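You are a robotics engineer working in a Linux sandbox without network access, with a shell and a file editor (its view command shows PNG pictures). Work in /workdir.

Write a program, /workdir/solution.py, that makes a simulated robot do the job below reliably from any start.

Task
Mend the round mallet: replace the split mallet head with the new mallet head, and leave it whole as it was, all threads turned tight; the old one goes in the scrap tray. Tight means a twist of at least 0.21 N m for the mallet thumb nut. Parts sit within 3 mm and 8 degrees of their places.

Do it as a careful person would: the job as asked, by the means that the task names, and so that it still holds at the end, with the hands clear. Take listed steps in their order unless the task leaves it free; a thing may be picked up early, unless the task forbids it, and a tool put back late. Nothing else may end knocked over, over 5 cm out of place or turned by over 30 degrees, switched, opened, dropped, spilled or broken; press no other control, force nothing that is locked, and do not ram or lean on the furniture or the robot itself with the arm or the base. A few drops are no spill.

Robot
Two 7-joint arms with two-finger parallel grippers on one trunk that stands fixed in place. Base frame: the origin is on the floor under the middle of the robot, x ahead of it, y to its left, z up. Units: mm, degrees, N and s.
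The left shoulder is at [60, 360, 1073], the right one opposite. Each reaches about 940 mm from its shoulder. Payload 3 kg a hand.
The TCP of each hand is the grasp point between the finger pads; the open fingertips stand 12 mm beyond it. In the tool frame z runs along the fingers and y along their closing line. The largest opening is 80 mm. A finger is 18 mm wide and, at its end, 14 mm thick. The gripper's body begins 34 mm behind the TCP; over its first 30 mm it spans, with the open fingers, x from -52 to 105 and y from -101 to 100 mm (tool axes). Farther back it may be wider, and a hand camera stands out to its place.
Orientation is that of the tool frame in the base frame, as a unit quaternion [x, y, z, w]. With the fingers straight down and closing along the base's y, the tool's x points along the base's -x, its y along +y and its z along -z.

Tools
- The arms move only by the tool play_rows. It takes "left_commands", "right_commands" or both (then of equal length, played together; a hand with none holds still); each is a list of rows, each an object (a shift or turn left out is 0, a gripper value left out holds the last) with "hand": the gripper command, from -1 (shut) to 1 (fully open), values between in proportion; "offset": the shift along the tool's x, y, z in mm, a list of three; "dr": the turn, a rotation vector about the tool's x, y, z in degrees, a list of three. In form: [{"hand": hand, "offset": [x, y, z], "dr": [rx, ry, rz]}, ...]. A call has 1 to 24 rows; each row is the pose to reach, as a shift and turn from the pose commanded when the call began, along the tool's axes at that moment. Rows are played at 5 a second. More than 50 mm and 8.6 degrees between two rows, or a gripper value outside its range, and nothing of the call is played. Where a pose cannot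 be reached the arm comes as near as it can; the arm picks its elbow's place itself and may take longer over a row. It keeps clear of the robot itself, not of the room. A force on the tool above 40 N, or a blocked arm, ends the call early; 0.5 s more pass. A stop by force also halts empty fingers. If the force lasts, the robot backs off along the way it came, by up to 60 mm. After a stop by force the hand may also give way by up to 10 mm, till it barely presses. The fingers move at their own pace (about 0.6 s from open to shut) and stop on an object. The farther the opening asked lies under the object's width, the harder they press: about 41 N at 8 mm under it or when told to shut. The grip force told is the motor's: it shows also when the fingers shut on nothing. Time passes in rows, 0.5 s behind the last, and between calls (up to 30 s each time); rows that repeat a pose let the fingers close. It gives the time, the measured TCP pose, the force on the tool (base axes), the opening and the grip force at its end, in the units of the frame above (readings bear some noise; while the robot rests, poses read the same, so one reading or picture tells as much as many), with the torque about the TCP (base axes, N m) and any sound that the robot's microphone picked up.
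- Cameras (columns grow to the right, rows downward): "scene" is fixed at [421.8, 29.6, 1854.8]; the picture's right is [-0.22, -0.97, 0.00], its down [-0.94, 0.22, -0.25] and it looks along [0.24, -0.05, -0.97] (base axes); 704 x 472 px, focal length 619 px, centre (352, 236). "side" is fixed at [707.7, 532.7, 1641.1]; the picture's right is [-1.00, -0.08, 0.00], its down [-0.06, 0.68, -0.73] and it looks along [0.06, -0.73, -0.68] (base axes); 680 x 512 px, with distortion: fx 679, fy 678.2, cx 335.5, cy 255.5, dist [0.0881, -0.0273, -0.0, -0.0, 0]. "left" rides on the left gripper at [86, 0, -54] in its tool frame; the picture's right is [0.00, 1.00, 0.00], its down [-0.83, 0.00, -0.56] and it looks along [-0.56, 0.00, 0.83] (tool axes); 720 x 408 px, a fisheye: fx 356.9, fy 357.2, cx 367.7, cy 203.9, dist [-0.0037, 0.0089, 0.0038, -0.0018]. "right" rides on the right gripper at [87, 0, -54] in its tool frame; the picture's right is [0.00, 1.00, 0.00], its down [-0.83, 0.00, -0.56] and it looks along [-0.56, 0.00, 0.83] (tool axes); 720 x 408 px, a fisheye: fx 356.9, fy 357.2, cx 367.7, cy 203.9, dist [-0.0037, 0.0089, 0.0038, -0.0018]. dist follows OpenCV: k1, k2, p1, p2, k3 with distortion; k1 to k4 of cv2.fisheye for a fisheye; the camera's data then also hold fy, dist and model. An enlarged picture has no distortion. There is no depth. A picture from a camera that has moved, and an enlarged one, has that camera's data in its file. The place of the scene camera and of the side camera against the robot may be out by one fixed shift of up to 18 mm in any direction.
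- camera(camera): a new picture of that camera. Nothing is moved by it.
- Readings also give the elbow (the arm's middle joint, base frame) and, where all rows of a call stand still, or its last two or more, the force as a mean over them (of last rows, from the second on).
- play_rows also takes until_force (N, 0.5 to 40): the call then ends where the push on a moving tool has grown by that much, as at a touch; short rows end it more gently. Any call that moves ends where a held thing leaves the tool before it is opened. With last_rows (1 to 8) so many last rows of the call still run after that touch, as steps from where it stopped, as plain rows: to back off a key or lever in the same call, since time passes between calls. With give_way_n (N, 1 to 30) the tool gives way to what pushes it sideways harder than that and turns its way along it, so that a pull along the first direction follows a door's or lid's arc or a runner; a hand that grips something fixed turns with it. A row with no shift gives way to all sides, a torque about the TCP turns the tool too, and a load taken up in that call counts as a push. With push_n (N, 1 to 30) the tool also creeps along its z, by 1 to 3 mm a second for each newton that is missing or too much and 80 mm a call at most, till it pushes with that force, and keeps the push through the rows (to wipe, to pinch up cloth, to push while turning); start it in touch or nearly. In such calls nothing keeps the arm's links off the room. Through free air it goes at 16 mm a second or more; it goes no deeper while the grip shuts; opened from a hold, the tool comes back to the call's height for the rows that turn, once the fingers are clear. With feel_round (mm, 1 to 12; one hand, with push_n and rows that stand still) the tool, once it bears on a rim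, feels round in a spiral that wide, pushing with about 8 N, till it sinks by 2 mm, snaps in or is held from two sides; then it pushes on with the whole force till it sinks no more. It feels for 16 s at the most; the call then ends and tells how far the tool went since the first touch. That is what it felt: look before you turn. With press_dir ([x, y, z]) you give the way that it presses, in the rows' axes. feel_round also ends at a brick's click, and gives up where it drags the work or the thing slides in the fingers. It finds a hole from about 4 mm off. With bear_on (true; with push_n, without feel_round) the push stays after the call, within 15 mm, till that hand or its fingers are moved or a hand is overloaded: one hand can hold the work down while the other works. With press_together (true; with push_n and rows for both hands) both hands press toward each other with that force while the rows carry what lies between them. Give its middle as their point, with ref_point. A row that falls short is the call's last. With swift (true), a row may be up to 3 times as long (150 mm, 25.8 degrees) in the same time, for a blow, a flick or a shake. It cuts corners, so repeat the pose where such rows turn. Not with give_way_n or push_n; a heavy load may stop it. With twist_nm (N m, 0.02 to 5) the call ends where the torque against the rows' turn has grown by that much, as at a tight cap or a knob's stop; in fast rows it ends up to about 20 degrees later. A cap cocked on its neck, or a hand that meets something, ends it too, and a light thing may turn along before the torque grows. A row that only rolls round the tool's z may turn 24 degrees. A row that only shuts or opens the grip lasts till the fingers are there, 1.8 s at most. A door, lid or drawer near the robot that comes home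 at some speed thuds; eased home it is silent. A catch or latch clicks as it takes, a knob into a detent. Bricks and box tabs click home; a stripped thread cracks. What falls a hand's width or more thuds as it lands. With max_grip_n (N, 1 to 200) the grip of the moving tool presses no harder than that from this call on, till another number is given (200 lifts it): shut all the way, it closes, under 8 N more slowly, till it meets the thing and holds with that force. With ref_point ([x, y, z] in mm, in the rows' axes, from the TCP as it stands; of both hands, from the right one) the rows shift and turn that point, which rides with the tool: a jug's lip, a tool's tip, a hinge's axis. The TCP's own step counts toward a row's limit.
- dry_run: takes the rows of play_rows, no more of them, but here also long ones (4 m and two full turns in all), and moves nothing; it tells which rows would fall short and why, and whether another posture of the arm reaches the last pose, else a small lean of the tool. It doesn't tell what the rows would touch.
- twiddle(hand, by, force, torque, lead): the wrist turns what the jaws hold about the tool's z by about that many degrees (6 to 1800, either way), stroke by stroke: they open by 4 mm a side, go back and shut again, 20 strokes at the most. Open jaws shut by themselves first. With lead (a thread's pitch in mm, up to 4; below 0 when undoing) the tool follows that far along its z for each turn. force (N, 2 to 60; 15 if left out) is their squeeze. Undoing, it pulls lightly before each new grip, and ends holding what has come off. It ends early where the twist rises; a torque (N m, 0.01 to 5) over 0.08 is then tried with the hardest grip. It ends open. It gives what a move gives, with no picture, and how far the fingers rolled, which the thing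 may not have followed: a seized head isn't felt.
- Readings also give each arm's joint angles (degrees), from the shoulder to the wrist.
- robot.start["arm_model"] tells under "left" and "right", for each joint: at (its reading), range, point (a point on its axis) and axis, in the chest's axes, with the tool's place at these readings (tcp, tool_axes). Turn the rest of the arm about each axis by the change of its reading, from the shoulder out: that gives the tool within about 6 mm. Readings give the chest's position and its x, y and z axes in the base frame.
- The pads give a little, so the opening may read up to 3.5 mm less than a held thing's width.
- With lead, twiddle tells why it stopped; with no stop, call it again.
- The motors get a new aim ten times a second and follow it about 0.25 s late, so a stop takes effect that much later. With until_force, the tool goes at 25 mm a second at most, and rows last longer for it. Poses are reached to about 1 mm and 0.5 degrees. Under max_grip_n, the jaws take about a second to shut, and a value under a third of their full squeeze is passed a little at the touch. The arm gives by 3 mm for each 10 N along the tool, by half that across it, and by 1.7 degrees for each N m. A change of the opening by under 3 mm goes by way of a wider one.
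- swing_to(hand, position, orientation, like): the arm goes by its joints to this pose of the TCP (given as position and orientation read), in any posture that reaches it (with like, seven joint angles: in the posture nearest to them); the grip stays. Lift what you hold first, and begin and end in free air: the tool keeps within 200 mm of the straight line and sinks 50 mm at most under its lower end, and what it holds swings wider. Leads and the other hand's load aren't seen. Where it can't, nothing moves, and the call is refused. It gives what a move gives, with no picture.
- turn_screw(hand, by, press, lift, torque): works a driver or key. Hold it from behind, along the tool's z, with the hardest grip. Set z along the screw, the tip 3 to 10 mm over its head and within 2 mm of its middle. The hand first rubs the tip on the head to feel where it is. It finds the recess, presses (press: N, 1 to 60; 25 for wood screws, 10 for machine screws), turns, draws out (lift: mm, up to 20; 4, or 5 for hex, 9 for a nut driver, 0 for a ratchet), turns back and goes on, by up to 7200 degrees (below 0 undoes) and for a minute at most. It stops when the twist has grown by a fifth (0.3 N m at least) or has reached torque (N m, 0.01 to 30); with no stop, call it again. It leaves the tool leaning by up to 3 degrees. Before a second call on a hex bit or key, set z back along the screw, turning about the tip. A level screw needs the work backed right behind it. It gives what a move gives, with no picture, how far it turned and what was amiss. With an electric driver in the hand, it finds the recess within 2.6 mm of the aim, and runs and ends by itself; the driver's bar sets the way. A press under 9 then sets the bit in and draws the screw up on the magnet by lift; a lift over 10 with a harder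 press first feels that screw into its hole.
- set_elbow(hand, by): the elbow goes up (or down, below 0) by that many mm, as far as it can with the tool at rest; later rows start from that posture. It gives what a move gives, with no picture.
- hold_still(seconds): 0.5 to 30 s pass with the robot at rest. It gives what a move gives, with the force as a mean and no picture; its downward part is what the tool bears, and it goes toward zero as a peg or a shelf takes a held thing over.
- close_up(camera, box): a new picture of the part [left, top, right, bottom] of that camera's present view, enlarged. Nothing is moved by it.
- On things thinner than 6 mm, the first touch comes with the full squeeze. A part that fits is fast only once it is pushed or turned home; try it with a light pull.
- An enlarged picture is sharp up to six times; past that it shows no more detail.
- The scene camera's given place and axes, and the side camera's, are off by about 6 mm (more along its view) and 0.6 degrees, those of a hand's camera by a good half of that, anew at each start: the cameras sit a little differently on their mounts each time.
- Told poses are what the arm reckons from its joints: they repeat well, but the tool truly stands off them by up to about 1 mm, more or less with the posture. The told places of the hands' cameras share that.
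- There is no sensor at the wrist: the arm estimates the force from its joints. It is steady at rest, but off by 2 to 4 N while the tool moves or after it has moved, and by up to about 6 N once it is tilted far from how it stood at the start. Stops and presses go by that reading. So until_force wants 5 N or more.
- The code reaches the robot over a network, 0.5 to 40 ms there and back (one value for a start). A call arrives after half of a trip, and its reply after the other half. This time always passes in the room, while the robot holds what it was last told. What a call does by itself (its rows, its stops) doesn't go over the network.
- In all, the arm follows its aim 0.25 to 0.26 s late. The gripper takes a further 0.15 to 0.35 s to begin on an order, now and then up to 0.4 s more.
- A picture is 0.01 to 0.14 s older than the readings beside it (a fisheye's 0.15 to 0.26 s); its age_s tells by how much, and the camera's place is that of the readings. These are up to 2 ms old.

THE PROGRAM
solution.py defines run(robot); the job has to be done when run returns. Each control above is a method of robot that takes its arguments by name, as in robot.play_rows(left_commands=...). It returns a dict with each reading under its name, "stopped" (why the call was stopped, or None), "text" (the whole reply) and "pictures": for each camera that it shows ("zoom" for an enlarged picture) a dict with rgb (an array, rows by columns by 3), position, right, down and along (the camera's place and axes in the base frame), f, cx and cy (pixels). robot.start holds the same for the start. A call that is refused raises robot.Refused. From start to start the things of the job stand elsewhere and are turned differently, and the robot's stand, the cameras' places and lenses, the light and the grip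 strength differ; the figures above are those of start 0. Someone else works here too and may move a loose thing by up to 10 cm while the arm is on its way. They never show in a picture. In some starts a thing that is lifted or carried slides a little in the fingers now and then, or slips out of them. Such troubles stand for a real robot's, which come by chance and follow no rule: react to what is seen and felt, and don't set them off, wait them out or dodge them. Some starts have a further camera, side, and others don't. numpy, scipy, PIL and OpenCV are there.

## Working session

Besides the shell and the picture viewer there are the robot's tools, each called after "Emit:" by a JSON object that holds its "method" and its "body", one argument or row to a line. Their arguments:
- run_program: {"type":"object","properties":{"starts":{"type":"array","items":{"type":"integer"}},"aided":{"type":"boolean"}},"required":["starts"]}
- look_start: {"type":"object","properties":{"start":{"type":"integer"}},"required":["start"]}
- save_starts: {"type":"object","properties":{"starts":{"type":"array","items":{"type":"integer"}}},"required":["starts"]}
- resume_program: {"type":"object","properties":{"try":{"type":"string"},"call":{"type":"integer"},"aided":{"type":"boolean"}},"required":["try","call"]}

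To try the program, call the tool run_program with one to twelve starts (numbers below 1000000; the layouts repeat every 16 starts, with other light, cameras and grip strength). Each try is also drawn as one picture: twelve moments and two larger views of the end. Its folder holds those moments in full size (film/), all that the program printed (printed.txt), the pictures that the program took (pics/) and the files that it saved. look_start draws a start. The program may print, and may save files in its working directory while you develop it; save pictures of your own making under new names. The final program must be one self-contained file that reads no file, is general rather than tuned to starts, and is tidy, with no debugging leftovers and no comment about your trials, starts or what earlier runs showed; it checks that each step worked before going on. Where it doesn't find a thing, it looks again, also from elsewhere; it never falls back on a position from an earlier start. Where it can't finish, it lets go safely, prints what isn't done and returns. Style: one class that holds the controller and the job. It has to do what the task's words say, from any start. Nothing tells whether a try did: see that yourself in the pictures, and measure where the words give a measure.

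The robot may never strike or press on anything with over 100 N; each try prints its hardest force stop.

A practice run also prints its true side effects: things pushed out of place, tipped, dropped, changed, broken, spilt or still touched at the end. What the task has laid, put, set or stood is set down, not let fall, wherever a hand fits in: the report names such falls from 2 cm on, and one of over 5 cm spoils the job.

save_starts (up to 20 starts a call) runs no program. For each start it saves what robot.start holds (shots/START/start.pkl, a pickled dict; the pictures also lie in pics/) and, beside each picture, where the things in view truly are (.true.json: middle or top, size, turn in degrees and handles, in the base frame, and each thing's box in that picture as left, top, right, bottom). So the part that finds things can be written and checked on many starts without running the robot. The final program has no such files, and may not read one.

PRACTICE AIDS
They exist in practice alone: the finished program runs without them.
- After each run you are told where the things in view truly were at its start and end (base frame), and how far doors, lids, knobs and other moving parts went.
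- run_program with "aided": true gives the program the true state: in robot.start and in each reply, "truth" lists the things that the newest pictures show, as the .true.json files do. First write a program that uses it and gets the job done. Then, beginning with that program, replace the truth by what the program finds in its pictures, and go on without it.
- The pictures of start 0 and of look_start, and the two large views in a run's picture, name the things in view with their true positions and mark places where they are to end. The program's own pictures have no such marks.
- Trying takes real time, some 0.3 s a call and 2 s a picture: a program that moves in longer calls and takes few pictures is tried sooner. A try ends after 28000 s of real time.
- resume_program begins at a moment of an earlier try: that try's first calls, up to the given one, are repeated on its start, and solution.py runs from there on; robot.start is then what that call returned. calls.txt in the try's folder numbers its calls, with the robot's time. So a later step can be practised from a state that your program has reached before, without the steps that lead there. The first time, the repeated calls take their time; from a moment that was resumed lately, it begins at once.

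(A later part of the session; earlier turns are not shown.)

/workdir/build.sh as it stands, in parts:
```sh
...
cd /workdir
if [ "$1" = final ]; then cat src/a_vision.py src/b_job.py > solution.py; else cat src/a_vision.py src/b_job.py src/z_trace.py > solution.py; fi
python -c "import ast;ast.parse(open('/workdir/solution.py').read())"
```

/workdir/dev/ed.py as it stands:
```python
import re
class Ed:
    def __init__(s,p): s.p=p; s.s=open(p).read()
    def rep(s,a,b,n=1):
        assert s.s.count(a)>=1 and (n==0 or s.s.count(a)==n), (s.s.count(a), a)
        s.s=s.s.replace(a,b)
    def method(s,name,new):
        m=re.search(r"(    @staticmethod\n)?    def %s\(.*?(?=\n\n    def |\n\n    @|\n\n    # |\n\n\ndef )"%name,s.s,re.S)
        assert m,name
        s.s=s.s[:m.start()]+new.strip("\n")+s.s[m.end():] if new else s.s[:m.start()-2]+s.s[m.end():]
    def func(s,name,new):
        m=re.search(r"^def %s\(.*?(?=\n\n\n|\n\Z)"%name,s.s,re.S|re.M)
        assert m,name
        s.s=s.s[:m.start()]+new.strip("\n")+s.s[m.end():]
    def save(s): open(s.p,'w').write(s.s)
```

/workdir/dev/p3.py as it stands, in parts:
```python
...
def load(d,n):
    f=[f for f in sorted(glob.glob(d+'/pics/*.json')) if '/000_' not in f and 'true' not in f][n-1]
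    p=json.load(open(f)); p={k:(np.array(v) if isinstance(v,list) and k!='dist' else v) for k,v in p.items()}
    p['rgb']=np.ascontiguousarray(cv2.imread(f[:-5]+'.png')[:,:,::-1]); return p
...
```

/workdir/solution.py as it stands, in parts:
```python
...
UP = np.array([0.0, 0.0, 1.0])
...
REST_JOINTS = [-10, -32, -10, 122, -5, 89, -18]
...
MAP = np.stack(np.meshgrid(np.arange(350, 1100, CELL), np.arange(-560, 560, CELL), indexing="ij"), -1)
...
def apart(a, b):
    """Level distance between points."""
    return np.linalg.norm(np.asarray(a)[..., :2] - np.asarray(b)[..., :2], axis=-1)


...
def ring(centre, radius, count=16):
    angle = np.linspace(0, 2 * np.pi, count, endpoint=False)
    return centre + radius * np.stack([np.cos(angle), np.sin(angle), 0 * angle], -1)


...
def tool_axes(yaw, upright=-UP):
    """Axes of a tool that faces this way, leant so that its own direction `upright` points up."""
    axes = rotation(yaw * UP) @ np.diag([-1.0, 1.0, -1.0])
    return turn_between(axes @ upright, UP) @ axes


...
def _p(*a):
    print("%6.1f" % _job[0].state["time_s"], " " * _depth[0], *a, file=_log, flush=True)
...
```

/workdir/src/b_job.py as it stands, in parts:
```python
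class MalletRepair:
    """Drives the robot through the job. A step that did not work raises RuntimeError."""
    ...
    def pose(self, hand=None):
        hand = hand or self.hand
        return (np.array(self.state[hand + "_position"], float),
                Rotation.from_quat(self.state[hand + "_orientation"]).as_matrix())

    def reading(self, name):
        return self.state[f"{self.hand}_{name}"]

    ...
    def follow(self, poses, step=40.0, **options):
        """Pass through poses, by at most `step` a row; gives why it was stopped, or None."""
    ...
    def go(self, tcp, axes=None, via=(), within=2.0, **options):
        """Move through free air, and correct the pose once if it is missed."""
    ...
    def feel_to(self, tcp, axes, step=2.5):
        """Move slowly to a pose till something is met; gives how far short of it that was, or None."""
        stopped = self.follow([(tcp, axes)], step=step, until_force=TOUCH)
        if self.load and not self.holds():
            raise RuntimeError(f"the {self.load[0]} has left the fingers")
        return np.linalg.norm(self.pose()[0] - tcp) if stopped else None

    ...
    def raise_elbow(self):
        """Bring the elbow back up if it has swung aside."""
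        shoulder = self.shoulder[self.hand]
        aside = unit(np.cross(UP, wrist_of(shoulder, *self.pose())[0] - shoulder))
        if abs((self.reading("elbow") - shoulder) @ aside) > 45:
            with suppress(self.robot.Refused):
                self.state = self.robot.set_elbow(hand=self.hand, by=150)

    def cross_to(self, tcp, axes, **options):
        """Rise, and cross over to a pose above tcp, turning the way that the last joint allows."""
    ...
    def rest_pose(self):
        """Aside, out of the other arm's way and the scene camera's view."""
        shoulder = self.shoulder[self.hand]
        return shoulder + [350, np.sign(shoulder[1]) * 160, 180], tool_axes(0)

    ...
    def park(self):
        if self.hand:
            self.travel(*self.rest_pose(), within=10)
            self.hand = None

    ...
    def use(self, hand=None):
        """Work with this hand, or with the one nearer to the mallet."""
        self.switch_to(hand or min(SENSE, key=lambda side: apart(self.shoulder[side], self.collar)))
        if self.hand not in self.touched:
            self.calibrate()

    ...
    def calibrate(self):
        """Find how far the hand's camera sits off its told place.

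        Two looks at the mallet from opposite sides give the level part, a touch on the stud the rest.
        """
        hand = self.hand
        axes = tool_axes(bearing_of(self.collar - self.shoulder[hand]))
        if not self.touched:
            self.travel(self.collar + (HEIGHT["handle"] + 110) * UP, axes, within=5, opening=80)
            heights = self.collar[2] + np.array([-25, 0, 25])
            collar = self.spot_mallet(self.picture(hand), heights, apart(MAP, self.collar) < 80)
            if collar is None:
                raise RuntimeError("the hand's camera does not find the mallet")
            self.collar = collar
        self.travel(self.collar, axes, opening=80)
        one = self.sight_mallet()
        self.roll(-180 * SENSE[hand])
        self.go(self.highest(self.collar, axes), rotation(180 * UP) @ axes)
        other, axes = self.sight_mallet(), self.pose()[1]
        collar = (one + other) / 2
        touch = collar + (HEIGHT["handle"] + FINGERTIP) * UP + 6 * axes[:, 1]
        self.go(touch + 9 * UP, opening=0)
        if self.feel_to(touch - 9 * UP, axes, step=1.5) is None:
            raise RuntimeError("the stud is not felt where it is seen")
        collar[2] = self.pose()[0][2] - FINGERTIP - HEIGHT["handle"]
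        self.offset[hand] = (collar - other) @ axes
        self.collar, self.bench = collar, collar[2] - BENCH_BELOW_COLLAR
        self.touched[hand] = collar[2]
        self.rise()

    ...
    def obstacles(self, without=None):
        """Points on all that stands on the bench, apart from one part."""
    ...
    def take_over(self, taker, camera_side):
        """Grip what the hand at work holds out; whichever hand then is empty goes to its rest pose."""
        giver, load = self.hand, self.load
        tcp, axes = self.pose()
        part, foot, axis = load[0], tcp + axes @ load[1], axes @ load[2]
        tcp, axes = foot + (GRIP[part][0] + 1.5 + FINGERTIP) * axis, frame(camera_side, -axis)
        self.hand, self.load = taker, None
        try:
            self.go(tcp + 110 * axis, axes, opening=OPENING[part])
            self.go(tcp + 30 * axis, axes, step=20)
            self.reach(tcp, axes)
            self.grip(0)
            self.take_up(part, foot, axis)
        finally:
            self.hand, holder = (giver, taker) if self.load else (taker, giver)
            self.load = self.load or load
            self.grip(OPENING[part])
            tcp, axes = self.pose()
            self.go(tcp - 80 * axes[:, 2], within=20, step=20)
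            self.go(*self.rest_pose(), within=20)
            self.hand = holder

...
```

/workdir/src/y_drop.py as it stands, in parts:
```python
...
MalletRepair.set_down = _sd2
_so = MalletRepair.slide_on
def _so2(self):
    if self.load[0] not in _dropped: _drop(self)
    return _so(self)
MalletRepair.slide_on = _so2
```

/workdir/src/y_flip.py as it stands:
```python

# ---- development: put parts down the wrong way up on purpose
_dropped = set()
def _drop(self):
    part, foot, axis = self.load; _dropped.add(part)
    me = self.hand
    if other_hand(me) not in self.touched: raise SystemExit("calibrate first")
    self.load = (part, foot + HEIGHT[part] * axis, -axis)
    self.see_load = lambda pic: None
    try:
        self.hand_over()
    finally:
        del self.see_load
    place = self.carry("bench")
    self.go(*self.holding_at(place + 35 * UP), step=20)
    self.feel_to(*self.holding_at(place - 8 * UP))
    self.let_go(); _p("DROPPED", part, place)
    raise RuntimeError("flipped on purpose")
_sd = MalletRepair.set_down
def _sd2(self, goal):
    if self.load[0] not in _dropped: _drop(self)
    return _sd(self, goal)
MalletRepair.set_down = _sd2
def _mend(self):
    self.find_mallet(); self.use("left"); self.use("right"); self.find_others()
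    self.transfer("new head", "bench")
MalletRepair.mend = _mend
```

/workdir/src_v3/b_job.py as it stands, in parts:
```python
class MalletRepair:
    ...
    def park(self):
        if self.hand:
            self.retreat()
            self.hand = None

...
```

Emit:
{"method": "run_program", "body": {
  "starts": [13,3,11,2],
  "aided": true
}}

```text
start 13: the program ran to its end; ended at 191 s after 94 calls; force stops 0; side effects: none; picture: runs/018_start13/film.png
truly, at the start (base frame, mm): new mallet head middle [761.0, -72.0, 886.0], turned 163.0 degrees; brass hoop middle [615.0, -80.0, 1031.0], turned -90.0 degrees; crown washer middle [615.0, -80.0, 1044.0], turned -90.0 degrees; mallet thumb nut middle [615.0, -80.0, 1057.0], turned -90.0 degrees; split mallet head middle [615.0, -80.0, 1002.0], turned -90.0 degrees; mallet scrap top [830.0, -203.0, 854.0], turned -90.0 degrees; mallet handle middle [615.0, -80.0, 961.0], turned -90.0 degrees
truly, at the end (base frame, mm): new mallet head middle [674.0, -208.0, 886.0], turned 135.0 degrees; brass hoop middle [615.0, -80.0, 1031.0], turned -90.0 degrees; crown washer middle [615.0, -80.0, 1044.0], turned -90.0 degrees; mallet thumb nut middle [615.0, -80.0, 1057.0], turned -90.0 degrees; split mallet head middle [615.0, -80.0, 1002.0], turned -90.0 degrees; mallet scrap top [830.0, -203.0, 854.0], turned -90.0 degrees; mallet handle middle [615.0, -80.0, 961.0], turned -90.0 degrees; scrap tray middle [830.0, -203.0, 865.0], turned -90.0 degrees; leaflet middle [1018.0, -57.0, 965.0], turned -90.0 degrees
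Trying again: flipped on purpose.

start 3: the program ran to its end; ended at 192 s after 101 calls; force stops 0; side effects: none; picture: runs/018_start3/film.png
truly, at the start (base frame, mm): new mallet head middle [663.0, 101.0, 886.0], turned -48.0 degrees; brass hoop middle [565.0, -30.0, 1031.0], turned -90.0 degrees; crown washer middle [565.0, -30.0, 1044.0], turned -90.0 degrees; mallet thumb nut middle [565.0, -30.0, 1057.0], turned -90.0 degrees; split mallet head middle [565.0, -30.0, 1002.0], turned -90.0 degrees; mallet scrap top [718.0, -74.0, 854.0], turned 173.0 degrees; mallet handle middle [565.0, -30.0, 961.0], turned -90.0 degrees; large carving blank middle [980.0, 170.0, 1470.0], turned 111.0 degrees
truly, at the end (base frame, mm): new mallet head middle [800.0, 267.0, 886.0], turned -32.0 degrees; brass hoop middle [565.0, -30.0, 1031.0], turned -90.0 degrees; crown washer middle [565.0, -30.0, 1044.0], turned -90.0 degrees; mallet thumb nut middle [565.0, -30.0, 1057.0], turned -90.0 degrees; split mallet head middle [565.0, -30.0, 1002.0], turned -90.0 degrees; mallet scrap top [718.0, -74.0, 854.0], turned 173.0 degrees; hand brush middle [930.0, 350.0, 889.0], turned 88.0 degrees; leaflet middle [942.0, -25.0, 965.0], turned -84.0 degrees; scrap tray middle [718.0, -74.0, 865.0], turned 173.0 degrees; mallet handle middle [565.0, -30.0, 961.0], turned -90.0 degrees
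Trying again: flipped on purpose.

start 11: the program ran to its end; ended at 198 s after 101 calls; force stops 0; side effects: none; picture: runs/018_start11/film.png
truly, at the start (base frame, mm): new mallet head middle [738.0, 135.0, 886.0], turned 121.0 degrees; brass hoop middle [615.0, 20.0, 1031.0], turned -90.0 degrees; crown washer middle [615.0, 20.0, 1044.0], turned -90.0 degrees; mallet thumb nut middle [615.0, 20.0, 1057.0], turned -90.0 degrees; split mallet head middle [615.0, 20.0, 1002.0], turned -90.0 degrees; mallet scrap top [763.0, -26.0, 854.0], turned 84.0 degrees; mallet handle middle [615.0, 20.0, 961.0], turned -90.0 degrees
truly, at the end (base frame, mm): new mallet head middle [625.0, 164.0, 886.0], turned 90.0 degrees; brass hoop middle [615.0, 20.0, 1031.0], turned -90.0 degrees; crown washer middle [615.0, 20.0, 1044.0], turned -90.0 degrees; mallet thumb nut middle [615.0, 20.0, 1057.0], turned -90.0 degrees; split mallet head middle [615.0, 20.0, 1002.0], turned -90.0 degrees; mallet scrap top [763.0, -26.0, 854.0], turned 84.0 degrees; mallet handle middle [615.0, 20.0, 961.0], turned -90.0 degrees; scrap tray middle [763.0, -26.0, 865.0], turned 84.0 degrees; leaflet middle [969.0, -1.0, 965.0], turned -83.0 degrees
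Trying again: flipped on purpose.

start 2: the program ran to its end; ended at 62 s after 28 calls; force stops 0; side effects: mallet handle is still touched; picture: runs/018_start2/film.png
truly, at the start (base frame, mm): new mallet head middle [745.0, 4.0, 886.0], turned -178.0 degrees; brass hoop middle [615.0, -130.0, 1031.0], turned -90.0 degrees; crown washer middle [615.0, -130.0, 1044.0], turned -90.0 degrees; mallet thumb nut middle [615.0, -130.0, 1057.0], turned -90.0 degrees; split mallet head middle [615.0, -130.0, 1002.0], turned -90.0 degrees; mallet scrap top [830.0, -253.0, 854.0], turned -90.0 degrees; mallet handle middle [615.0, -130.0, 961.0], turned -90.0 degrees
truly, at the end (base frame, mm): new mallet head middle [745.0, 4.0, 886.0], turned -178.0 degrees; brass hoop middle [615.0, -130.0, 1031.0], turned -90.0 degrees; crown washer middle [615.0, -130.0, 1044.0], turned -90.0 degrees; mallet thumb nut middle [615.0, -130.0, 1057.0], turned -90.0 degrees; split mallet head middle [615.0, -130.0, 1002.0], turned -90.0 degrees; mallet scrap top [830.0, -253.0, 854.0], turned -90.0 degrees; mallet handle middle [615.0, -130.0, 961.0], turned -90.0 degrees; scrap tray middle [830.0, -253.0, 865.0], turned -90.0 degrees; leaflet middle [1020.0, -132.0, 965.0], turned -91.0 degrees
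CRASH RuntimeError('the stud is not felt where it is seen')
```

```bash
cd /workdir; grep -v "fit#" runs/018_start2/trace.txt | cut -c1-330 | tail -32; echo; grep "fit#.*e0.[4-9]" runs/018_start2/trace.txt | tail -20 | cut -c1-100
```

```text
  12.8   < spot_mallet [ 614.5 -130.6  965.2] cpu1.2
  15.2   pic#5 call 12 right zoom [(newhea,[745,4],850),(brahoo,[615,-130],1024),(crowas,[615,-130],1038),(malnut,[615,-130],1050),(splhea,[615,-130],966),(malhan,[615,-130],858)]
  22.4   pic#6 call 15 right zoom [(newhea,[745,4],850),(brahoo,[615,-130],1024),(crowas,[615,-130],1038),(malnut,[615,-130],1050),(splhea,[615,-130],966),(malhan,[615,-130],858)]
  27.5   > feel_to [ 617.5 -136.6 1067.5] yaw-158/lean0.1
  29.9     play r 13 {'until_force': 7} [ 617.8 -136.6 1076.9] F [-0.9 -0.6  0.3] Tz -0.11 w 0.0 g 31.4 q [   5    9   18  106   -3   65 -178] 
  29.9   < feel_to 9.41
  37.9  > calibrate
  45.4   pic#7 call 23 left zoom [(newhea,[745,4],850),(brahoo,[615,-130],1024),(crowas,[615,-130],1038),(malnut,[615,-130],1050),(splhea,[615,-130],966),(malhan,[615,-130],858)]
  52.6   pic#8 call 26 left zoom [(newhea,[745,4],850),(brahoo,[615,-130],1024),(crowas,[615,-130],1038),(malnut,[615,-130],1050),(splhea,[615,-130],966),(malhan,[615,-130],858)]
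  58.4   > feel_to [ 611.4 -134.7 1076.3] yaw139/lean0.2
  61.8     play l 14 {'until_force': 7} [ 611.4 -134.7 1077.3] F [0.  1.  3.4] Tz 0.14 w 0.0 g 30.5 q [  12   50   55   59  -39   87 -164] 
  61.8   !! calibrate RuntimeError('the stud is not felt where it is seen')
Traceback (most recent call last):
  File "solution.py", line 1385, in run
    try: _run(_Spy(robot))
         ~~~~^^^^^^^^^^^^^
  File "solution.py", line 1308, in run
    MalletRepair(robot).mend()
    ~~~~~~~~~~~~~~~~~~~~~~~~^^
  File "solution.py", line 1414, in _mend
    self.find_mallet(); self.use("left"); self.use("right"); self.find_others()
                        ~~~~~~~~^^^^^^^^
  File "solution.py", line 615, in use
    self.calibrate()
    ~~~~~~~~~~~~~~^^
  File "solution.py", line 1335, in new
    try: r = old(self, *a, **k)
             ~~~^^^^^^^^^^^^^^^
  File "solution.py", line 854, in calibrate
    raise RuntimeError("the stud is not felt where it is seen")
RuntimeError: the stud is not felt where it is seen
  61.8  END {'scene': array([-9.4,  5.3,  6.9]), 'right': array([-0.2, -0.8, -0.3]), 'left': array([0., 0., 0.]), 'side': array([0., 0., 0.])} [ 615.3 -131.1  965.5] {} None

  45.4   fit#7 5 [ 615.2 -125.5  974. ] d [-15.7  -3.5   8.5] e0.66
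  45.4   fit#7 5 [ 615.2 -125.5  974. ] d [ -9.1 -10.1   8.5] e0.66
  45.4   fit#7 5 [ 615.2 -125.5  974. ] d [ -0.1 -12.5   8.5] e0.66
  45.4   fit#7 5 [ 615.2 -125.5  974. ] d [  8.9 -10.1   8.5] e0.66
  45.4   fit#7 5 [ 615.2 -125.5  974. ] d [15.5 14.5  8.5] e0.66
  45.4   fit#7 5 [ 615.2 -125.6  973.9] d [-9.1 21.1  8.4] e0.66
  52.6   fit#8 5 [ 615.4 -134.8  973.7] d [ 0.1 -3.7  8.2] e0.70
  52.6   fit#8 5 [ 615.4 -134.8  973.8] d [-8.9 -3.7  8.3] e0.70
  52.6   fit#8 5 [ 615.4 -134.8  973.7] d [ -4.4 -11.5   8.2] e0.70
  52.6   fit#8 5 [ 615.4 -134.8  973.7] d [  4.6 -11.5   8.2] e0.70
  52.6   fit#8 5 [ 615.4 -134.8  973.7] d [ 9.1 -3.7  8.2] e0.70
  52.6   fit#8 5 [ 615.4 -134.8  973.7] d [4.6 4.1 8.2] e0.70
  52.6   fit#8 5 [ 615.4 -134.8  973.7] d [-4.4  4.1  8.2] e0.70
  52.6   fit#8 5 [ 615.4 -134.8  973.7] d [-17.9  -3.7   8.2] e0.70
  52.6   fit#8 5 [ 615.4 -134.8  973.7] d [-15.5 -12.7   8.2] e0.70
  52.6   fit#8 5 [ 615.4 -134.8  973.7] d [ -8.9 -19.3   8.2] e0.70
  52.6   fit#8 5 [ 615.3 -134.7  973.7] d [18.  -3.7  8.2] e0.70
  52.6   fit#8 5 [ 615.4 -134.8  973.7] d [15.7  5.3  8.2] e0.70
  52.6   fit#8 5 [ 615.4 -134.8  973.7] d [ 9.1 11.9  8.2] e0.70
  52.6   fit#8 5 [ 615.4 -134.8  973.8] d [ 0.1 14.3  8.3] e0.70
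```

```bash
cd /workdir && awk '/hand_over/{f=1} f' runs/018_start13/trace.txt | grep -v "fit#.*e0.[0-2]" | cut -c1-250 | head -90
```

```text
  81.8   > hand_over
  90.0    pic#15 call 46 right zoom [(newhea,[664,37],1180,90),(brahoo,[615,-80],1024),(crowas,[615,-80],1038),(malnut,[615,-80],1050),(splhea,[615,-80],966),(malhan,[615,-80],858)]
  90.0    > take_over left [-0. -0. -1.]
  95.4     > feel_to [ 665.1   72.5 1215.9] yaw90/lean90.0
  97.8       play l 9 {'until_force': 7} [ 664.5   73.3 1215.7] F [-2.8  3.5 -2. ] Tz 0.32 w 75.7 g 0.1 q [  15   14   -7  104   95   84 -118] 
  99.4      play l 1  [ 664.3   73.2 1216. ] F [-5.2  4.3 -3.3] Tz 0.44 w 50.3 g 40.2 q [  15   14   -7  104   95   84 -118] 
 100.5      play r 1  [ 664.6   -0.9 1216.4] F [ 0.3  0.6 -5.1] Tz -0.08 w 75.5 g 0.1 q [ -40   39   72  101   77   54 -122] 
 106.1      play r 17  [ 406.7 -518.3 1250.8] F [ 1.1 -1.6 -1.2] Tz -0.25 w 75.5 g 0.1 q [-139   49  139  121  -30   98    7] 
 110.0   > carry bench
 113.4    > look_round
 113.4     pic#16 call 56 left wide 
 113.4    < look_round False cpu1.2
 113.4   < carry [700.  40. 850.] cpu1.2
 117.4   > feel_to [699.2  39.8 914.9] yaw-87/lean0.2
 121.5     play l 19 {'until_force': 7} [699.3  39.7 922.7] F [-0.8  1.   0.9] Tz -0.02 w 50.3 g 39.9 q [ 20  39   8  84  -6  58 -57] 
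 121.5   < feel_to 7.80
 122.6    play l 1  [699.3  39.7 922.8] F [-0.9  0.7  1.2] Tz 0.0 w 75.3 g 0.1 q [ 20  39   8  84  -6  58 -57] 
 122.6   DROPPED new head [700.  40. 850.]
 122.6   > recover new head
 123.3     play l 1  [699.2  39.7 922.7] F [-0.9  0.6  1. ] Tz 0.0 w 75.3 g 0.0 q [ 20  39   8  84  -6  58 -57] 
 126.0    > survey new head
 129.9     pic#17 call 63 scene wide 
 129.9     > look_at scene new head [700.  35. 850.]
 129.9      pic#18 call 64 scene zoom [(newhea,[699,38],850,180),(brahoo,[615,-80],1024),(crowas,[615,-80],1038),(malnut,[615,-80],1050),(splhea,[615,-80],966)]
 129.9      fit#18 1 [696.2  35.7 850.7] d [-3.8  0.7  0.7] tilt [3.3 1.8] e0.34
 129.9      fit#18 1 [700.3  38.2 921.5] d [ 0.3  3.2 -0.5] tilt [ 0. -0.] e0.60
 129.9      fit#18 1 [678.4   1.  910.1] d [-3.6 -2.8 31.5] tilt [26.4 44.1] e0.30
 129.9     < look_at (0.60,([700.3  38.1 922. ],[-0. -0. -1.])) cpu1.5
 129.9   > pick new head bench
 129.9    > plan new head [700.3  38.1 922. ] [-0. -0. -1.] bench
 129.9    < plan (left,yaw-87/lean0.0)
 137.2    > look_round
 137.2     pic#19 call 67 left wide 
 137.2    < look_round False cpu1.2
 140.7    > look_at left new head [700.3  38.1 850. ]
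 140.7     pic#20 call 69 left zoom [(newhea,[699,38],850,180),(brahoo,[615,-80],1024),(crowas,[615,-80],1038),(malnut,[615,-80],1050),(splhea,[615,-80],966),(malhan,[615,-80],858)]
 140.7     fit#20 1 [698.4  37.5 921. ] d [-1.9 -0.5 -1. ] tilt [-0.1 -0.2] e0.46
 140.7    < look_at (0.46,([698.3  38.  922. ],[-0. -0. -1.])) cpu1.8
 143.4    > feel_to [698.3  38.  922.2] yaw-87/lean0.4
 145.5      play l 8 {'until_force': 7} [698.6  37.6 922.6] F [-1.4 -0.1  0.9] Tz -0.03 w 75.3 g 0.1 q [ 21  39   8  85  -5  57 -57] 
 147.1     play l 1  [698.4  37.8 922.8] F [-1.9  0.6  1.2] Tz -0.08 w 50.3 g 40.1 q [ 21  38   8  85  -5  57 -57] 
 147.1   > hand_over
 154.3    pic#21 call 76 left zoom [(newhea,[666,-35],1176,92),(brahoo,[615,-80],1024),(crowas,[615,-80],1038),(malnut,[615,-80],1050),(splhea,[615,-80],966),(malhan,[615,-80],858)]
 154.3    fit#21 1 [ 663.7    1.4 1219.1] d [-1.2  1.1  3.4] tilt [  0.5 -57. ] e0.53
 154.3    > take_over right [-0. -0. -1.]
 158.3      play r 17  [ 665.8 -179.5 1200.2] F [ 0.1 -0.6 -4.1] Tz -0.22 w 75.5 g 0.0 q [-64  91 102 113   0  42 -80] 
 159.8      play r 5  [ 663.9 -101.1 1210.1] F [ 1.4 -0.5 -4.5] Tz -0.08 w 75.5 g 0.0 q [-57  84 100 112   8  34 -85] 
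 159.8     > feel_to [ 664.3  -70.5 1212.1] yaw-90/lean95.6
 162.2       play r 9 {'until_force': 7} [ 664.6  -70.3 1211.3] F [ 0.3 -0.3 -4.7] Tz -0.31 w 75.5 g 0.1 q [-53  84 100 111   8  31 -85] 
 163.8      play r 1  [ 665.3  -71.1 1211.5] F [ 3.3 -0.9 -5.6] Tz -0.18 w 43.6 g 40.2 q [-53  84 100 111   8  31 -85] 
 164.9      play l 1  [ 664.5    1.1 1216. ] F [-3.4  3.1 -2.8] Tz 0.47 w 75.3 g 0.1 q [  -6   18   26  100   92   70 -118] 
 174.8   > set_down bench
 174.8    > carry bench
 178.4       set_elbow [-20  16  40  88 -11  79 -53]
 179.6     > look_round
 179.6      pic#22 call 87 right wide 
 179.6     < look_round False
 179.6    < carry [ 675. -210.  850.] cpu1.2
 183.2    pic#23 call 89 right zoom [(newhea,[675,-210],894,3),(brahoo,[615,-80],1024),(crowas,[615,-80],1038),(malnut,[615,-80],1050),(splhea,[615,-80],966),(malhan,[615,-80],858)]
 183.2    fit#23 1 [ 674.9 -214.   895.7] d [ 0.7 -4.6  0.1] tilt [0.5 3.4] e0.55
 184.2    > feel_to [ 674.8 -210.6  914.9] yaw73/lean3.4
 188.4      play r 19 {'until_force': 7} [ 674.4 -210.1  922.6] F [ 0.4  0.9 -3.7] Tz 0.1 w 43.3 g 38.6 q [-18  28  34 109 -17  47 -50] 
 188.4    < feel_to 7.74
 189.5     play r 1  [ 674.4 -210.1  922.6] F [ 0.1  0.9 -2.9] Tz 0.07 w 75.3 g 0.1 q [-18  28  34 109 -17  47 -50] 
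 190.8    > look_at right new head [ 675. -210.  850.]
 190.8     pic#24 call 94 right zoom [(newhea,[674,-208],850),(brahoo,[615,-80],1024),(crowas,[615,-80],1038),(malnut,[615,-80],1050),(splhea,[615,-80],966),(malhan,[615,-80],858)]
 190.8     fit#24 1 [ 674.9 -209.7  849.8] d [-0.1  0.3 -0.2] e0.54
 190.8    < look_at (0.54,([ 674.9 -209.8  850. ],[0. 0. 1.]))
 190.8  END {'scene': array([-12.7,   7.7,   9.1]), 'right': array([ 8.2,  1.1, -3.3]), 'left': array([-0.3, -0.4,  2.6]), 'side': array([0., 0., 0.])} [614.2 -79.9 966. ] {'new head': (array([ 674.9, -209.8,  850. ]), array([0., 0., 1.]))} (array([ 
```

View /workdir/runs/018_start13/film.png

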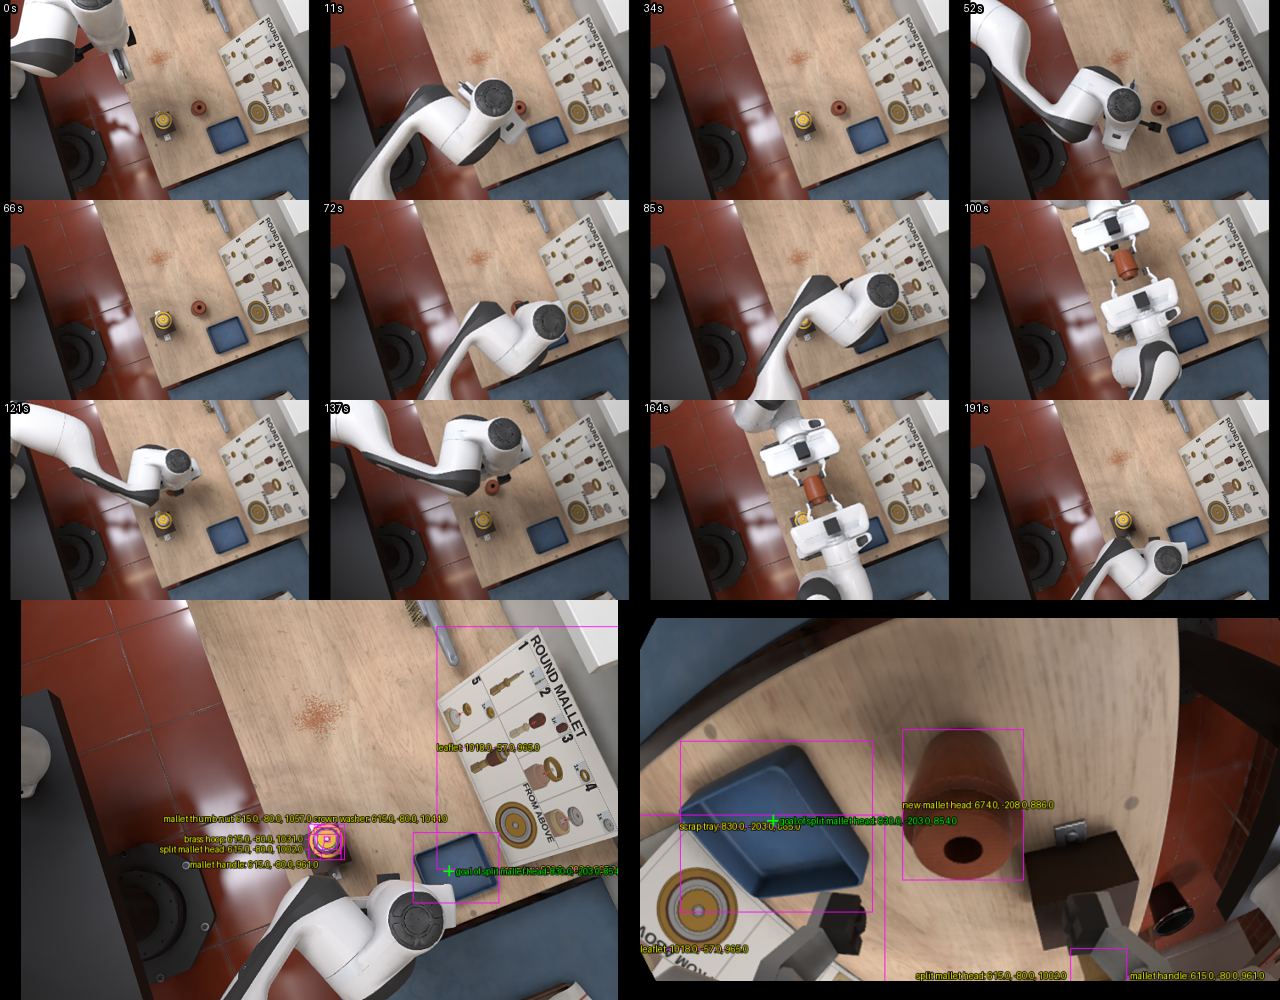

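```bash
cd /workdir && python - <<'EOF'
import sys; sys.path.insert(0,'dev')
from ed import Ed
e=Ed('src/b_job.py')
e.rep('self.go(touch + 9 * UP, opening=0)','self.go(touch + 18 * UP, opening=0)')
e.rep('self.feel_to(touch - 9 * UP, axes, step=1.5)','self.feel_to(touch - 18 * UP, axes, step=1.8)')
e.method('travel','''
    def shoulder_is_flipped(self):
        return abs(self.reading("joint angles")[2]) > 90

    def retreat(self):
        """Go to the rest pose, and there into the usual posture."""
        tcp, axes = self.rest_pose()
        self.cross_to(tcp, axes, within=10)
        if self.shoulder_is_flipped():
            with suppress(self.robot.Refused):
                self.state = self.robot.swing_to(hand=self.hand, position=tcp.tolist(), like=REST_JOINTS,
                                                 orientation=Rotation.from_matrix(axes).as_quat().tolist())

    def travel(self, tcp, axes, **options):
        """Go to a pose above tcp, and be there in the posture that the clearances assume."""
        self.cross_to(tcp, axes, **options)
        if self.shoulder_is_flipped():
            self.retreat()
            self.cross_to(tcp, axes, **options)
        self.raise_elbow()
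''')
e.rep('self.travel(*self.rest_pose(), within=10)','self.retreat()',2)
e.rep('''            self.go(*self.rest_pose(), within=20)
''','''            self.go(self.pose()[0], tool_axes(0), within=20)
            self.retreat()
''')
e.save()
EOF
python - <<'EOF'
s=open('/workdir/src/y_flip.py').read()
s=s[:s.index('def _mend')]
s=s.replace('''    part, foot, axis = self.load; _dropped.add(part)
''','''    part, foot, axis = self.load; _dropped.add(part)
    if "head" in part:
        _sd(self, "bench"); foot = self.loose[part][0]; axes = self.pose()[1]
        cells = MAP[::4, ::4].reshape(-1, 2); way = max(ring(0, 1, 12), key=lambda w: min(self.room.ravel()[apart(MAP, foot + 80 * w).argmin()], apart(self.obstacles(part), foot + 80 * w).min()))
        top = foot + 74 * UP
        self.go(top - 48 * way + 40 * UP, opening=0); self.go(top - 48 * way); self.follow([(top + 20 * way, axes)], step=8)
        _p("DROPPED", part); raise RuntimeError("knocked over on purpose")
''')
s+='''_so = MalletRepair.slide_on
def _so2(self):
    if self.load[0] not in _dropped: _drop(self)
    return _so(self)
MalletRepair.slide_on = _so2
_fo = MalletRepair.find_others
def _fo2(self):
    self.use("left"); self.use("right"); _fo(self)
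MalletRepair.find_others = _fo2
'''
open('/workdir/src/y_flip.py','w').write(s)
EOF
./build.sh; cat src/y_flip.py >> solution.py
```

```text
(no output)
```

Emit:
{"method": "run_program", "body": {
  "starts": [2,10,12,15],
  "aided": true
}}

```text
start 2: the program ran to its end; ended at 896 s after 470 calls; force stops 0; side effects: none; picture: runs/019_start2/film.png
truly, at the start (base frame, mm): new mallet head middle [745.0, 4.0, 886.0], turned -178.0 degrees; brass hoop middle [615.0, -130.0, 1031.0], turned -90.0 degrees; crown washer middle [615.0, -130.0, 1044.0], turned -90.0 degrees; mallet thumb nut middle [615.0, -130.0, 1057.0], turned -90.0 degrees; split mallet head middle [615.0, -130.0, 1002.0], turned -90.0 degrees; mallet scrap top [830.0, -253.0, 854.0], turned -90.0 degrees; mallet handle middle [615.0, -130.0, 961.0], turned -90.0 degrees
truly, at the end (base frame, mm): new mallet head middle [615.0, -130.0, 1002.0], turned -165.0 degrees; brass hoop middle [615.0, -131.0, 1031.0], turned 102.0 degrees; crown washer middle [615.0, -130.0, 1044.0], turned 75.0 degrees; mallet thumb nut middle [615.0, -130.0, 1057.0], turned -91.0 degrees; split mallet head middle [834.0, -254.0, 890.0], turned -117.0 degrees; mallet scrap top [830.0, -253.0, 854.0], turned -90.0 degrees
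Trying again: flipped on purpose.
Trying again: flipped on purpose.
Trying again: flipped on purpose.
Trying again: knocked over on purpose.
Trying again: knocked over on purpose.
Done: the mallet has its new head and a tight nut, and the split head is in the tray.

start 10: the program ran to its end; ended at 390 s after 196 calls; force stops 0; side effects: none; picture: runs/019_start10/film.png
truly, at the start (base frame, mm): new mallet head middle [639.0, 42.0, 886.0], turned 105.0 degrees; brass hoop middle [565.0, 20.0, 1031.0], turned -90.0 degrees; crown washer middle [565.0, 20.0, 1044.0], turned -90.0 degrees; mallet thumb nut middle [565.0, 20.0, 1057.0], turned -90.0 degrees; split mallet head middle [565.0, 20.0, 1002.0], turned -90.0 degrees; mallet scrap top [765.0, 72.0, 854.0], turned -8.0 degrees; mallet handle middle [565.0, 20.0, 961.0], turned -90.0 degrees; large carving blank middle [980.0, 220.0, 1470.0], turned 111.0 degrees; scrap tray middle [765.0, 72.0, 865.0], turned -8.0 degrees
truly, at the end (base frame, mm): new mallet head middle [639.0, 42.0, 886.0], turned 105.0 degrees; brass hoop middle [565.0, 20.0, 1031.0], turned -88.0 degrees; crown washer middle [600.0, -109.0, 856.0], turned -145.0 degrees; mallet thumb nut middle [700.0, -109.0, 857.0], turned 154.0 degrees; split mallet head middle [565.0, 20.0, 1002.0], turned -89.0 degrees; mallet scrap top [765.0, 72.0, 854.0], turned -8.0 degrees
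Trying again: stopped in row 12 (right hand): the held thing left the tool; the commanded pose is now the measured one.
Trying again: stopped in row 12 (left hand): the held thing left the tool; the commanded pose is now the measured one.
Trying again: flipped on purpose.
Trying again: no hand can get at the washer.
Trying again: no hand can get at the washer.
Trying again: no hand can get at the washer.
Trying again: no hand can get at the washer.
Stopped: no hand can get at the washer. Not done: take the washer off, take the hoop off, put the split head in the tray, put the new head on, put the hoop on, put the washer on, screw the nut tight, check the tray.

start 12: the program ran to its end; ended at 887 s after 466 calls; force stops 0; side effects: none; picture: runs/019_start12/film.png
truly, at the start (base frame, mm): new mallet head middle [795.0, 133.0, 886.0], turned 76.0 degrees; brass hoop middle [565.0, -30.0, 1031.0], turned -90.0 degrees; crown washer middle [565.0, -30.0, 1044.0], turned -90.0 degrees; mallet thumb nut middle [565.0, -30.0, 1057.0], turned -90.0 degrees; split mallet head middle [565.0, -30.0, 1002.0], turned -90.0 degrees; mallet scrap top [753.0, -43.0, 854.0], turned -152.0 degrees; mallet handle middle [565.0, -30.0, 961.0], turned -90.0 degrees
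truly, at the end (base frame, mm): new mallet head middle [565.0, -29.0, 1002.0], turned 63.0 degrees; brass hoop middle [565.0, -29.0, 1031.0], turned 73.0 degrees; crown washer middle [565.0, -29.0, 1044.0], turned -30.0 degrees; mallet thumb nut middle [565.0, -30.0, 1057.0], turned -51.0 degrees; split mallet head middle [756.0, -51.0, 890.0], turned -108.0 degrees; mallet scrap top [753.0, -43.0, 854.0], turned -152.0 degrees
Trying again: flipped on purpose.
Trying again: flipped on purpose.
Trying again: flipped on purpose.
Trying again: knocked over on purpose.
Trying again: knocked over on purpose.
Done: the mallet has its new head and a tight nut, and the split head is in the tray.

start 15: the program ran to its end; ended at 927 s after 480 calls; force stops 0; side effects: none; picture: runs/019_start15/film.png
truly, at the start (base frame, mm): new mallet head middle [586.0, 76.0, 886.0], turned 51.0 degrees; brass hoop middle [565.0, -30.0, 1031.0], turned -90.0 degrees; crown washer middle [565.0, -30.0, 1044.0], turned -90.0 degrees; mallet thumb nut middle [565.0, -30.0, 1057.0], turned -90.0 degrees; split mallet head middle [565.0, -30.0, 1002.0], turned -90.0 degrees; mallet scrap top [746.0, -21.0, 854.0], turned 78.0 degrees; mallet handle middle [565.0, -30.0, 961.0], turned -90.0 degrees
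truly, at the end (base frame, mm): new mallet head middle [565.0, -30.0, 1002.0], turned 45.0 degrees; brass hoop middle [565.0, -30.0, 1031.0], turned 102.0 degrees; crown washer middle [565.0, -30.0, 1044.0], turned 71.0 degrees; mallet thumb nut middle [565.0, -30.0, 1057.0], turned -78.0 degrees; split mallet head middle [753.0, -18.0, 890.0], turned -32.0 degrees; mallet scrap top [746.0, -21.0, 854.0], turned 78.0 degrees
Trying again: flipped on purpose.
Trying again: flipped on purpose.
Trying again: the washer is not where it was.
Trying again: flipped on purpose.
Trying again: stopped in row 2 (left hand): the held thing left the tool; the commanded pose is now the measured one.
Trying again: stopped in row 1 (left hand): the held thing left the tool; the commanded pose is now the measured one.
Trying again: knocked over on purpose.
Trying again: knocked over on purpose.
Done: the mallet has its new head and a tight nut, and the split head is in the tray.
```

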